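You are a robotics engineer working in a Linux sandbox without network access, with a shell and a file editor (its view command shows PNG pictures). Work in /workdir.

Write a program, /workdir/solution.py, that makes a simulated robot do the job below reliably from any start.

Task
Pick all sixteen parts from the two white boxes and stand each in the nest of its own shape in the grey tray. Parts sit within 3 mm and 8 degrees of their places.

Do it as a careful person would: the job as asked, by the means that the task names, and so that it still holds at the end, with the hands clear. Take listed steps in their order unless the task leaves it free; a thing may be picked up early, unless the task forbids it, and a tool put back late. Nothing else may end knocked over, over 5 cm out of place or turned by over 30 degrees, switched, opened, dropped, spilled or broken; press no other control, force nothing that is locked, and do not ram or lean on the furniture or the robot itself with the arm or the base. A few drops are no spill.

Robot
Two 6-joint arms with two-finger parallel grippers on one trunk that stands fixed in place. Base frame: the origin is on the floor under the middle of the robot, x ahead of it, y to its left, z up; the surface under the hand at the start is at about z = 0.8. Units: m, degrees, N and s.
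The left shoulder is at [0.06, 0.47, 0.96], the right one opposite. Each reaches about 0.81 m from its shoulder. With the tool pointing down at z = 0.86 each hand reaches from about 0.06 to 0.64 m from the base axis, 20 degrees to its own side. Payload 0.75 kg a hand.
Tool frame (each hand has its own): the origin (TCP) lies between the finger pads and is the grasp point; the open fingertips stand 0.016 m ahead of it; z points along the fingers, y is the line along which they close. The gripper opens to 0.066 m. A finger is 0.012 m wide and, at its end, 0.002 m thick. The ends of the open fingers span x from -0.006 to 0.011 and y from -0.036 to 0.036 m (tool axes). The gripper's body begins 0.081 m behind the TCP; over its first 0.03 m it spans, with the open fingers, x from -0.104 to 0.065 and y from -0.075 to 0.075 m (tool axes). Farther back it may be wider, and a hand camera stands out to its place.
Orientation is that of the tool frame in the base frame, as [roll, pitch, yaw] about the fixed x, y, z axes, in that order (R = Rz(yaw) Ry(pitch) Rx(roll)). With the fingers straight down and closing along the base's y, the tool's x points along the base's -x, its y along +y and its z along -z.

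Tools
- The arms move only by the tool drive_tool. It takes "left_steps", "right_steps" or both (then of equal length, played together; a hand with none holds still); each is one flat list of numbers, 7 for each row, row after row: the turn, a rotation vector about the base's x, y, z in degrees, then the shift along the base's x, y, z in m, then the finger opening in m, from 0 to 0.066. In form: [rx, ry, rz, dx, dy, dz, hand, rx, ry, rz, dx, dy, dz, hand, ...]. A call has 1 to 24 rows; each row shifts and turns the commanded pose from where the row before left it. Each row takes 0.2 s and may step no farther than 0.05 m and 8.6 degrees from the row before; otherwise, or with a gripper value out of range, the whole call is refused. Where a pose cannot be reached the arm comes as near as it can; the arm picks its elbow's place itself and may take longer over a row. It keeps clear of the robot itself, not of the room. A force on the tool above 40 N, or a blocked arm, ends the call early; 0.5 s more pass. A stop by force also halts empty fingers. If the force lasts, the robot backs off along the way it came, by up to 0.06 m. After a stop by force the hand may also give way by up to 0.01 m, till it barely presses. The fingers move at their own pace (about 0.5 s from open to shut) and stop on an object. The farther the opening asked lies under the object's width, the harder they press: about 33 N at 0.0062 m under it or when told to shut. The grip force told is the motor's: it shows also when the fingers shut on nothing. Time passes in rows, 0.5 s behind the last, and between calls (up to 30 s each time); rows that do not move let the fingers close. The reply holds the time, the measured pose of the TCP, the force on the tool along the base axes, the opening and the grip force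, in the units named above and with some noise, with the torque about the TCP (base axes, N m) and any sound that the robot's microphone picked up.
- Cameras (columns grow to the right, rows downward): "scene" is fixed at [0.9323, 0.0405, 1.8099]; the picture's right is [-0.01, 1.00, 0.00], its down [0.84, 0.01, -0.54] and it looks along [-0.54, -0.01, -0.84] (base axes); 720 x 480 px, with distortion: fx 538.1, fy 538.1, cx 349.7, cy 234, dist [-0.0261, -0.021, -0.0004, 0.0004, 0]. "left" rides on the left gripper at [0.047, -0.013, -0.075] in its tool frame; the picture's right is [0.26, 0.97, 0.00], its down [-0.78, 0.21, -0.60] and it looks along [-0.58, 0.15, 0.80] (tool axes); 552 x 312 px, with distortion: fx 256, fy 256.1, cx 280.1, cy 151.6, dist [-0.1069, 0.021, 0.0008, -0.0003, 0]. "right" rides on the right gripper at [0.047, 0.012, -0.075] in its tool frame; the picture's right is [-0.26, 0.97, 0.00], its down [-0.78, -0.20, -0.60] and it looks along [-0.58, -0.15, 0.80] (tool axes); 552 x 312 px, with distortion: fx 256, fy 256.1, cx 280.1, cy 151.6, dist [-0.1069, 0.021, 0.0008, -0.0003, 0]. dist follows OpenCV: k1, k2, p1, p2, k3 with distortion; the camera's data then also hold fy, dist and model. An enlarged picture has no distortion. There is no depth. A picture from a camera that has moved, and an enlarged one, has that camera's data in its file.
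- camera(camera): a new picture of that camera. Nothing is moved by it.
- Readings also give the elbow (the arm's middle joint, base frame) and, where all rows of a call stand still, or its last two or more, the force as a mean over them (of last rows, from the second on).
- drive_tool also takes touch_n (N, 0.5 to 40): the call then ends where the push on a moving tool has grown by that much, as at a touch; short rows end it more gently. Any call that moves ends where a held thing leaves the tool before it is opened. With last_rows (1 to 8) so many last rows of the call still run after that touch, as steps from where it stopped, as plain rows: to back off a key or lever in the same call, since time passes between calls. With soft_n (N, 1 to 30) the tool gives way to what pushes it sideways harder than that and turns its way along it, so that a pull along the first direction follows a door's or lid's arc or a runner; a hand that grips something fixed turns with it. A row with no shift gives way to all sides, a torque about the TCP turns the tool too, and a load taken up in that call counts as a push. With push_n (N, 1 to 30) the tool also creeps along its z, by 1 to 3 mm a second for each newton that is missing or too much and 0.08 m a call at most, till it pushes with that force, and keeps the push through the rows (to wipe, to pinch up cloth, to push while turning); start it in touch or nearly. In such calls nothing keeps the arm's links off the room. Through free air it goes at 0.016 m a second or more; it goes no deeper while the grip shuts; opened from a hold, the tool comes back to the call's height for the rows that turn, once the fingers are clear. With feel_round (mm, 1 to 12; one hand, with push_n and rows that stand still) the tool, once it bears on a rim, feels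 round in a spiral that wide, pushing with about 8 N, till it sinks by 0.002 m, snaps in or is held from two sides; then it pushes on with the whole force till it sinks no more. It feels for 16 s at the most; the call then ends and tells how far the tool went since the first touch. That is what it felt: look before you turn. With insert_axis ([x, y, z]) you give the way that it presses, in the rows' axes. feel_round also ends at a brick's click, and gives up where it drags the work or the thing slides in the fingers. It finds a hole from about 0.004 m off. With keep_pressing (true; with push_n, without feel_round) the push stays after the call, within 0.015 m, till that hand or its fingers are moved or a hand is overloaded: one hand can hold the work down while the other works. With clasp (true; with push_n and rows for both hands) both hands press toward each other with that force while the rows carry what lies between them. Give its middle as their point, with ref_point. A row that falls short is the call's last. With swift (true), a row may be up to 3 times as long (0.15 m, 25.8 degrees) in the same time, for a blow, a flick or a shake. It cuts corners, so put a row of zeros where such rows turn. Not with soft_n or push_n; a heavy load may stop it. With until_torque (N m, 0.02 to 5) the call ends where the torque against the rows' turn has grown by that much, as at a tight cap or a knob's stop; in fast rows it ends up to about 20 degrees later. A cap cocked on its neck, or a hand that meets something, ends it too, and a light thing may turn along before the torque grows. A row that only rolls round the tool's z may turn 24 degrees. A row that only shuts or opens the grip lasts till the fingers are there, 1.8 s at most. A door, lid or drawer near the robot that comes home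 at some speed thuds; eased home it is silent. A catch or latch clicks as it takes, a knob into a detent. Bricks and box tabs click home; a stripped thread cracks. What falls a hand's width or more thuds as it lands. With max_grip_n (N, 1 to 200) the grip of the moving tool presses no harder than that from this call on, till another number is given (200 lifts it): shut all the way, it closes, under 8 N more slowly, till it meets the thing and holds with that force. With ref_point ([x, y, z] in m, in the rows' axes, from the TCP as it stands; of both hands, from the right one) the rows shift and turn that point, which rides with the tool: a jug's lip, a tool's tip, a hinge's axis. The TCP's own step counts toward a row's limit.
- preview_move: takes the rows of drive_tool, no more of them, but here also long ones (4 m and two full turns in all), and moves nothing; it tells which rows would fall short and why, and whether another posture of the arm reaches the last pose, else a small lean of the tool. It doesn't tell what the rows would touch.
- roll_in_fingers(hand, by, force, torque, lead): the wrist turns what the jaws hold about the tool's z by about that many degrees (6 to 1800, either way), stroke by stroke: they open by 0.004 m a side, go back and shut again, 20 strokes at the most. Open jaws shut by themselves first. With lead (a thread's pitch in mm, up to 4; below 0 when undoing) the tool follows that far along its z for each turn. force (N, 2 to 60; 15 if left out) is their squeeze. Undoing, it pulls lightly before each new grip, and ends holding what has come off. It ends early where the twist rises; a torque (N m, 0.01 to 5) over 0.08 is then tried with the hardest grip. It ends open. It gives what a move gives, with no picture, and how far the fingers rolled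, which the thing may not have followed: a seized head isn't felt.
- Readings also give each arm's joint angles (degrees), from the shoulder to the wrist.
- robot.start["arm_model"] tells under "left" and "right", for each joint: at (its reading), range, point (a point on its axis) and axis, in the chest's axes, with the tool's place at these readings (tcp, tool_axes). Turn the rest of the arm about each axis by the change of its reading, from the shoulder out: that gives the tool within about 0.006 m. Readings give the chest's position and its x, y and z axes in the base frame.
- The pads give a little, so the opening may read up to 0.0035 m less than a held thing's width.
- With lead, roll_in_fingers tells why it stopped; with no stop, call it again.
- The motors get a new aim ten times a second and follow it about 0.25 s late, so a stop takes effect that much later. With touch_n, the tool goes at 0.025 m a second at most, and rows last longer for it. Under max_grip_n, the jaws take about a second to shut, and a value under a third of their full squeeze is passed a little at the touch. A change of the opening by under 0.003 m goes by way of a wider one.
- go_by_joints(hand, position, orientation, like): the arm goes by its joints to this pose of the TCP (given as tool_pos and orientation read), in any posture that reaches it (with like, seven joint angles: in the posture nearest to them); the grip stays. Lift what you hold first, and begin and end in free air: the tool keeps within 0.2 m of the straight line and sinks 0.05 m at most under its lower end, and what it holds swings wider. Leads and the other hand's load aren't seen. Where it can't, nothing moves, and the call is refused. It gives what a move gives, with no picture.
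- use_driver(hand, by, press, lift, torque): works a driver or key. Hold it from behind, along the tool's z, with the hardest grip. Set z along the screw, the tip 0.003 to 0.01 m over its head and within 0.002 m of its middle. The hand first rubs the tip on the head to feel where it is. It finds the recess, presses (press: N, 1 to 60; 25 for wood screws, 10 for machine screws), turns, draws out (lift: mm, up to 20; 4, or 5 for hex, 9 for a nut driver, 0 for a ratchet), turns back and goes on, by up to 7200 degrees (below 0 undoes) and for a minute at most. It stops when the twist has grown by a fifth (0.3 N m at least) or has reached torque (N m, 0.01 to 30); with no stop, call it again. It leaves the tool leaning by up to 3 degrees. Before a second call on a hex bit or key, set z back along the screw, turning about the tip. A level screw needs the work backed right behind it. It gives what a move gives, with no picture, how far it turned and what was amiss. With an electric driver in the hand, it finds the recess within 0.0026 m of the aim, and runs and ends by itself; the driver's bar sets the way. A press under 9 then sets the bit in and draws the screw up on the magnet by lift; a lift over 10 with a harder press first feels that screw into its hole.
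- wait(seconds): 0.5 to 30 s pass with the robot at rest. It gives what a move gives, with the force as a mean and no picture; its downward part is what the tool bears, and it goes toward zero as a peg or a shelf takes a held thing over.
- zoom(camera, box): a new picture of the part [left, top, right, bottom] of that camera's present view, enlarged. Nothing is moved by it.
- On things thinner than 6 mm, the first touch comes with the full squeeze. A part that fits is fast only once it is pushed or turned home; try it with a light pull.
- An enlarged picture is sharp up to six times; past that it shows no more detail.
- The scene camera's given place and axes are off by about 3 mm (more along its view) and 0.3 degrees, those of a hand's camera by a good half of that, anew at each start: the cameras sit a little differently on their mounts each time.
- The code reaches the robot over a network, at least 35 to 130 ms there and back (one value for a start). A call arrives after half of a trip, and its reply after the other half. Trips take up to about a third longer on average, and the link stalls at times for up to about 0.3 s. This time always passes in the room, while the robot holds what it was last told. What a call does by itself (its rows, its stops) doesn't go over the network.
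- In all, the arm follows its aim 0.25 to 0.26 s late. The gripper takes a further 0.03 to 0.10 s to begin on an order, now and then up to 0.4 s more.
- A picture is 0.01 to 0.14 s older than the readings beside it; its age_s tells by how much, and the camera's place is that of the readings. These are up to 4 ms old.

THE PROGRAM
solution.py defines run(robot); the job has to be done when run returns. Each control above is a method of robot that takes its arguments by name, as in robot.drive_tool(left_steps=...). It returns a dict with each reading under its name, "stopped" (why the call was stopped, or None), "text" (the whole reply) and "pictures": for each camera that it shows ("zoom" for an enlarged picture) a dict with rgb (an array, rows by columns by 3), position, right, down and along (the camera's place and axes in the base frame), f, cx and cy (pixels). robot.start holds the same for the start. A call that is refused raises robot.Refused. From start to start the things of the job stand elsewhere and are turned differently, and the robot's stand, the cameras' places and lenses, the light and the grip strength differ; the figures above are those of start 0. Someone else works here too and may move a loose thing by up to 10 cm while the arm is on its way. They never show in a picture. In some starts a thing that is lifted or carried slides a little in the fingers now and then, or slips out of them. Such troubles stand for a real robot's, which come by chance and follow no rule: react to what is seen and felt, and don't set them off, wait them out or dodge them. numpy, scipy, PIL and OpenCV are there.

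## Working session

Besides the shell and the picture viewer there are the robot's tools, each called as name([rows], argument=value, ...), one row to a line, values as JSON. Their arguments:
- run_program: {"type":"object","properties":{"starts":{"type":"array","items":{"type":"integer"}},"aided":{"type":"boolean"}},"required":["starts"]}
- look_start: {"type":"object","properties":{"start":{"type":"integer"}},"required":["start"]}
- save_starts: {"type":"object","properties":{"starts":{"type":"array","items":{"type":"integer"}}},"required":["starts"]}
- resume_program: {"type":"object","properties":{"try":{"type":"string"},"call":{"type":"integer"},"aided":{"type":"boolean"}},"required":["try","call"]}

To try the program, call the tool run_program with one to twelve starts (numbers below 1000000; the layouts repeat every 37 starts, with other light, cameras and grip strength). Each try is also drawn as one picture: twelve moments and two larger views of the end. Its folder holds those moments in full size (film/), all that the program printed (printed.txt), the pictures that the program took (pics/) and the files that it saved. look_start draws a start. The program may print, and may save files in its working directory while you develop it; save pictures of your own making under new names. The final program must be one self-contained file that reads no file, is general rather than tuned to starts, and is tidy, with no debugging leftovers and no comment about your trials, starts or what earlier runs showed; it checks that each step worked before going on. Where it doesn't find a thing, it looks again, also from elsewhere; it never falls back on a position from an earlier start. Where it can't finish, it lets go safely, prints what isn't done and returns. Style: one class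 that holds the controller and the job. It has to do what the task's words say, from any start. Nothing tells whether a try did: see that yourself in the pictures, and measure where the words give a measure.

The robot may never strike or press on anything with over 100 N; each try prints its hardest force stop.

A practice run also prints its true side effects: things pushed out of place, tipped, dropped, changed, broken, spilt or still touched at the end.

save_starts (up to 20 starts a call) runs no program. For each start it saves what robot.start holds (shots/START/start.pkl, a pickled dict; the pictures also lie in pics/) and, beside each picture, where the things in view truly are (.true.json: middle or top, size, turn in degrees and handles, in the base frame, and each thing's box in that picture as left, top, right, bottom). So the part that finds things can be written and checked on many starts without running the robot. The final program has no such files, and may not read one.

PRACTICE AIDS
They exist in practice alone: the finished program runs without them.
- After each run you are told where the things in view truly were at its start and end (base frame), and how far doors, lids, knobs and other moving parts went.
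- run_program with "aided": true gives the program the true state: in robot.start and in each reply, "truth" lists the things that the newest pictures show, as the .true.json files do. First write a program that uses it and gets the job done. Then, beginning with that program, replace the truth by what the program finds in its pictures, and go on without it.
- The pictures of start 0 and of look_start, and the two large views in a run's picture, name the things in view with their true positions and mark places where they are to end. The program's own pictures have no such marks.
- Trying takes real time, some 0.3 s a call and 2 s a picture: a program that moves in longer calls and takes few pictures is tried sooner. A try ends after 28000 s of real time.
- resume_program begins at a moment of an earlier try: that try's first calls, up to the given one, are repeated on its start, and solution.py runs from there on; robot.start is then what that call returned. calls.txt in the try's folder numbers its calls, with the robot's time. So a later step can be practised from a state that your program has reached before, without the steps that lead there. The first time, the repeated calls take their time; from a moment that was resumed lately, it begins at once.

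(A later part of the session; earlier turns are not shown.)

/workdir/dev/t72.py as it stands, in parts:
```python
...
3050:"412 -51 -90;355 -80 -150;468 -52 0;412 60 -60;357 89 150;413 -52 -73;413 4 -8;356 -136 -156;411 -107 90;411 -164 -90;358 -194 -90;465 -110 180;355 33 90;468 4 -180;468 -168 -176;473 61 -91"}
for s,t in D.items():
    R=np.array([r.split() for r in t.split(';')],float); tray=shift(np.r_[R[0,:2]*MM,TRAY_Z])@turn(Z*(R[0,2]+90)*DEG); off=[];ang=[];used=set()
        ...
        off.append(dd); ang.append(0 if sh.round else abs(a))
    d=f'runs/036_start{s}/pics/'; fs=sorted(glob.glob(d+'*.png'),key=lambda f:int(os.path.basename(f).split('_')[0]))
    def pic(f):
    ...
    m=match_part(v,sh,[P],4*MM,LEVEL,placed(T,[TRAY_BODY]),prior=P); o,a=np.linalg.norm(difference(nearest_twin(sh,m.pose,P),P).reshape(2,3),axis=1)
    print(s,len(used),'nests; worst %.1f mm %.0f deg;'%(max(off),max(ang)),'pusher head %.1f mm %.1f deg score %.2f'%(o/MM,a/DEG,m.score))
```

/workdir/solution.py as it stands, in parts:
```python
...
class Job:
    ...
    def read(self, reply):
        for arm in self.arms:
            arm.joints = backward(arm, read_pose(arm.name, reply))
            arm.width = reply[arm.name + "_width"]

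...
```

View /workdir/view/flip.png

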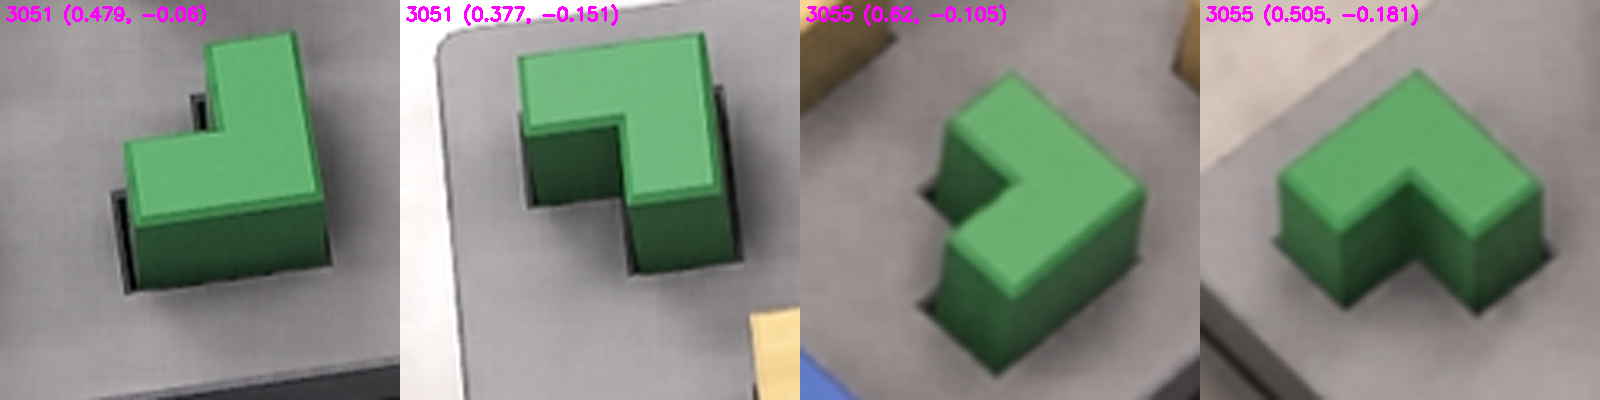

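View /workdir/view/ends.png

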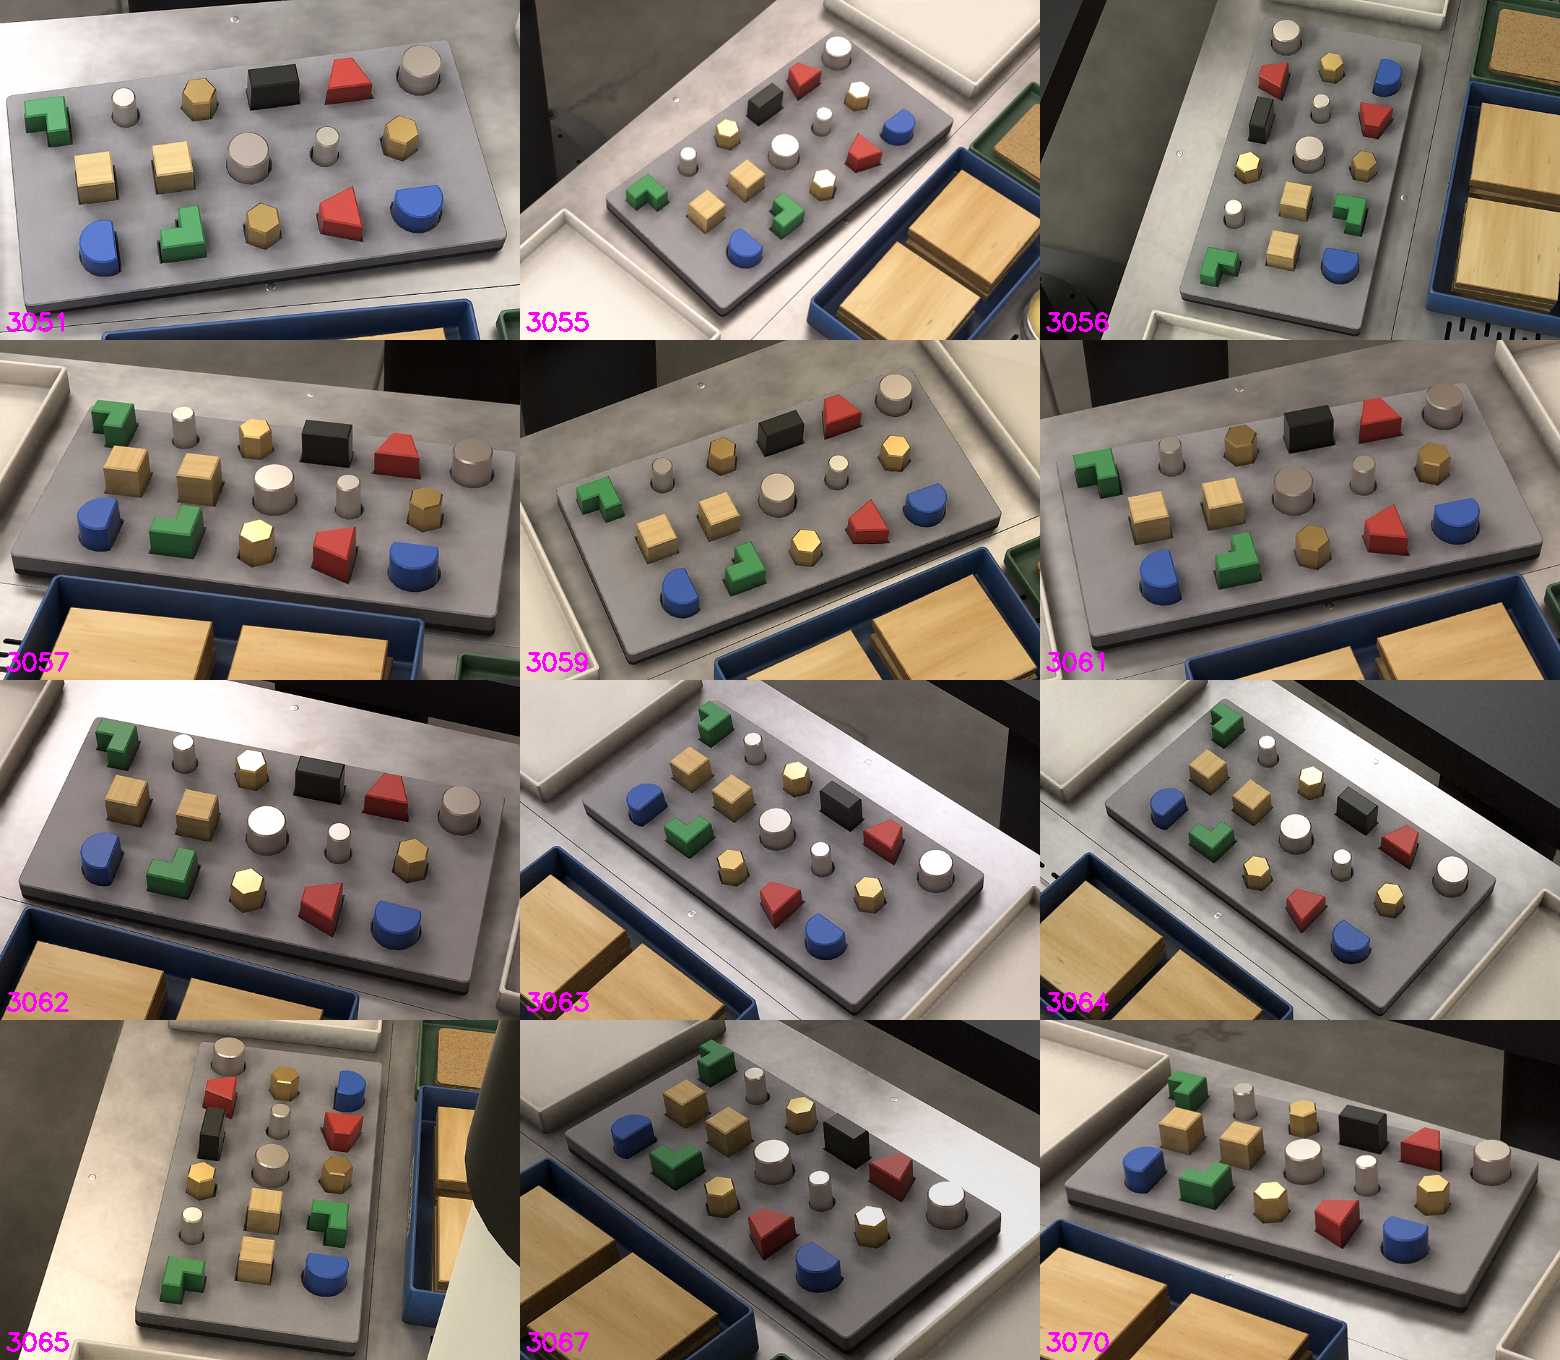

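```bash
cd /workdir && python3 - <<'E'
import re
s=open('dev/t72.py').read()
a=s.index('D={'); b=s.index('for s,t in D')
D='''D={3051:"422 -6 -87;367 -37 -147;415 107 123;478 -3 2;422 -7 0;358 131 0;371 -93 0;419 51 0;428 -118 -87;425 -62 -87;479 -60 -87;377 -151 -87;361 74 93;476 52 -177;485 -119 -177;476 109 -87",
3055:"571 -43 -95;626 -48 -5;581 68 -65;512 -66 -95;571 -44 0;528 101 0;576 13 0;507 -122 0;566 -98 -95;562 -154 86;620 -105 -95;505 -181 -95;631 8 175;521 46 85;617 -164 176;641 63 -96",
3056:"460 60 -90;517 59 -120;405 32 -30;459 172 -60;404 200 0;461 60 0;405 -24 0;460 117 0;460 -51 0;460 4 -180;513 2 -180;406 -83 -90;402 144 89;516 116 -179;521 172 -91;516 -56 -179",
3057:"483 -97 -91;428 -123 -30;539 -97 0;485 16 59;483 -96 0;429 44 0;426 -180 0;484 -41 0;482 -153 -91;482 -208 0;536 -156 179;428 -239 -91;428 -12 89;539 -42 180;545 14 -91;539 -214 -178",
3059:"480 1 -92;423 -25 -92;536 -2 -2;484 112 -122;429 142 0;480 0 0;482 57 0;421 -81 0;479 -55 -92;476 -111 88;531 -59 178;422 -140 -92;425 86 88;538 53 178;531 -117 178;544 111 -93",
3061:"522 1 -93;578 -2 119;464 -24 -94;527 113 117;473 144 0;523 1 0;462 -80 0;525 56 0;516 -111 87;520 -54 177;573 -60 177;461 -139 -93;470 87 87;581 52 177;588 109 -93;572 -118 177",
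3062:"380 24 -88;437 27 -117;375 136 62;326 -6 33;381 24 0;318 161 0;328 -62 0;377 80 0;385 -88 -178;382 -31 92;436 -33 -178;332 -121 -88;319 105 93;434 82 -178;436 139 -91;441 -90 -176",
3063:"460 -40 -90;404 -69 -150;516 -40 120;461 72 -121;404 100 0;460 -40 0;404 -123 0;460 15 0;460 -151 -90;459 -96 -90;513 -98 -180;406 -183 -90;404 43 90;517 16 180;520 72 -90;515 -157 -179",
3064:"360 -40 -90;305 -68 90;416 -40 120;360 71 -59;304 99 0;360 -41 0;304 -125 0;360 15 0;360 -96 -180;359 -153 179;414 -99 -179;306 -183 -90;303 44 90;417 16 -180;415 -157 179;420 71 -90",
3065:"531 -90 -90;475 -118 150;588 -89 -180;531 22 -61;531 -89 0;475 50 0;475 -174 0;532 -34 0;532 -201 0;532 -145 -90;585 -148 -180;478 -232 -90;588 -35 -180;475 -5 90;588 -206 180;592 22 -90",
3067:"428 -89 -90;484 -90 -60;372 -116 30;429 23 180;429 -89 0;373 50 0;373 -173 0;429 -33 0;428 -200 90;428 -145 -90;481 -148 180;374 -232 -90;372 -5 90;485 -34 180;485 -205 -179;490 23 -90",
3070:"497 -52 -85;443 -85 -145;552 -48 4;487 60 65;497 -52 0;428 83 0;492 3 0;449 -140 0;502 -108 -85;507 -163 5;555 -107 -175;457 -198 -85;549 7 -175;434 26 95;563 -164 -176;547 65 -87"}
'''
s=s[:a]+D+s[b:]
s=s.replace('036_start','037_start').replace("'nests; worst %.1f mm %.0f deg;'%(max(off),max(ang))","'nests; worst %.1f mm, two worst angles %s;'%(max(off),np.sort(ang)[-2:].round())")
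open('dev/t74.py','w').write(s)
import cv2,glob,os,numpy as np
fs=[f for f in sorted(glob.glob('runs/037_start3059/pics/*scene.png'),key=lambda f:int(os.path.basename(f).split('_')[0]))][:4]
L=[]
for f in fs:
    im=cv2.resize(cv2.imread(f),(450,300)); cv2.putText(im,os.path.basename(f),(5,20),0,.6,(255,0,255),2); L.append(im)
cv2.imwrite('view/t3059.png',np.hstack(L))
E
OMP_NUM_THREADS=1 python3 dev/t74.py; cmp solution.py runs/037_start3070/solution.py && echo "solution.py is the file that ran"; grep -n "^import\|^from\|^class\|print(" solution.py
```

```text
3051 15 nests; worst 1.7 mm, two worst angles [ 1. 90.]; pusher head 0.9 mm 0.6 deg score 0.90
3055 15 nests; worst 1.2 mm, two worst angles [ 1. 90.]; pusher head 0.8 mm 0.5 deg score 0.88
3056 15 nests; worst 1.4 mm, two worst angles [1. 1.]; pusher head 1.0 mm 0.1 deg score 0.91
3057 15 nests; worst 2.1 mm, two worst angles [1. 3.]; pusher head 0.9 mm 0.4 deg score 0.87
3059 15 nests; worst 1.3 mm, two worst angles [0. 1.]; pusher head 0.8 mm 0.1 deg score 0.89
3061 15 nests; worst 1.3 mm, two worst angles [1. 2.]; pusher head 1.0 mm 0.0 deg score 0.89
3062 15 nests; worst 1.5 mm, two worst angles [2. 3.]; pusher head 0.7 mm 0.4 deg score 0.89
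3063 15 nests; worst 1.4 mm, two worst angles [1. 1.]; pusher head 1.0 mm 0.0 deg score 0.87
3064 15 nests; worst 1.4 mm, two worst angles [1. 1.]; pusher head 0.7 mm 0.1 deg score 0.90
3065 15 nests; worst 1.4 mm, two worst angles [0. 1.]; pusher head 0.4 mm 1.0 deg score 0.88
3067 15 nests; worst 1.5 mm, two worst angles [0. 1.]; pusher head 1.2 mm 0.2 deg score 0.78
3070 15 nests; worst 1.4 mm, two worst angles [1. 2.]; pusher head 1.0 mm 0.1 deg score 0.89
solution.py is the file that ran
7:from contextlib import suppress
8:from types import SimpleNamespace as Record
10:import cv2
11:import numpy as np
12:from scipy.spatial import ConvexHull
13:from scipy.spatial.transform import Rotation
1376:class Job:
1836:                    print("All sixteen parts stand in their nests.")
1839:                print(f"Looking again, because {trouble}.")
1846:        print("Not done:", "no part in the nest for " + ", ".join(empty) if empty else "the last check of the tray failed")
```

View /workdir/view/t3059.png

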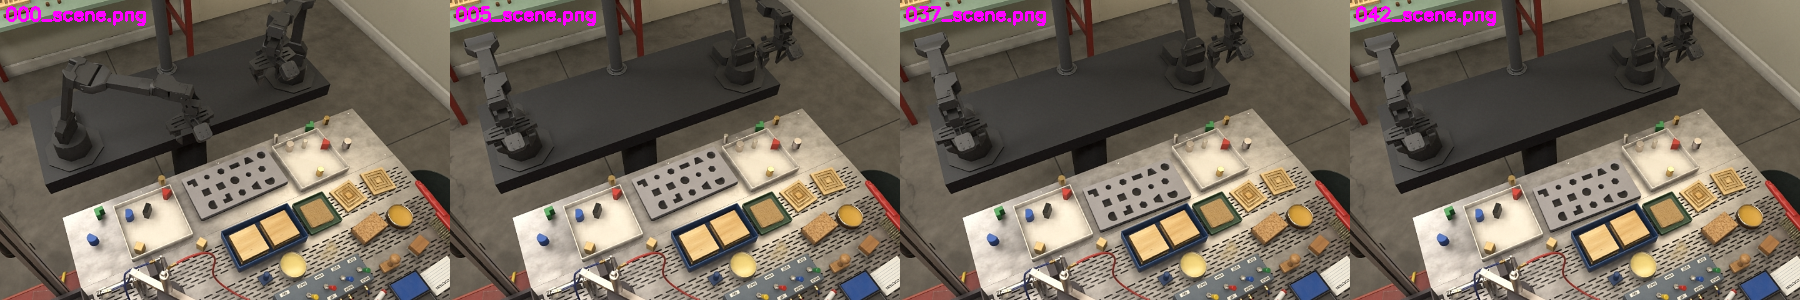

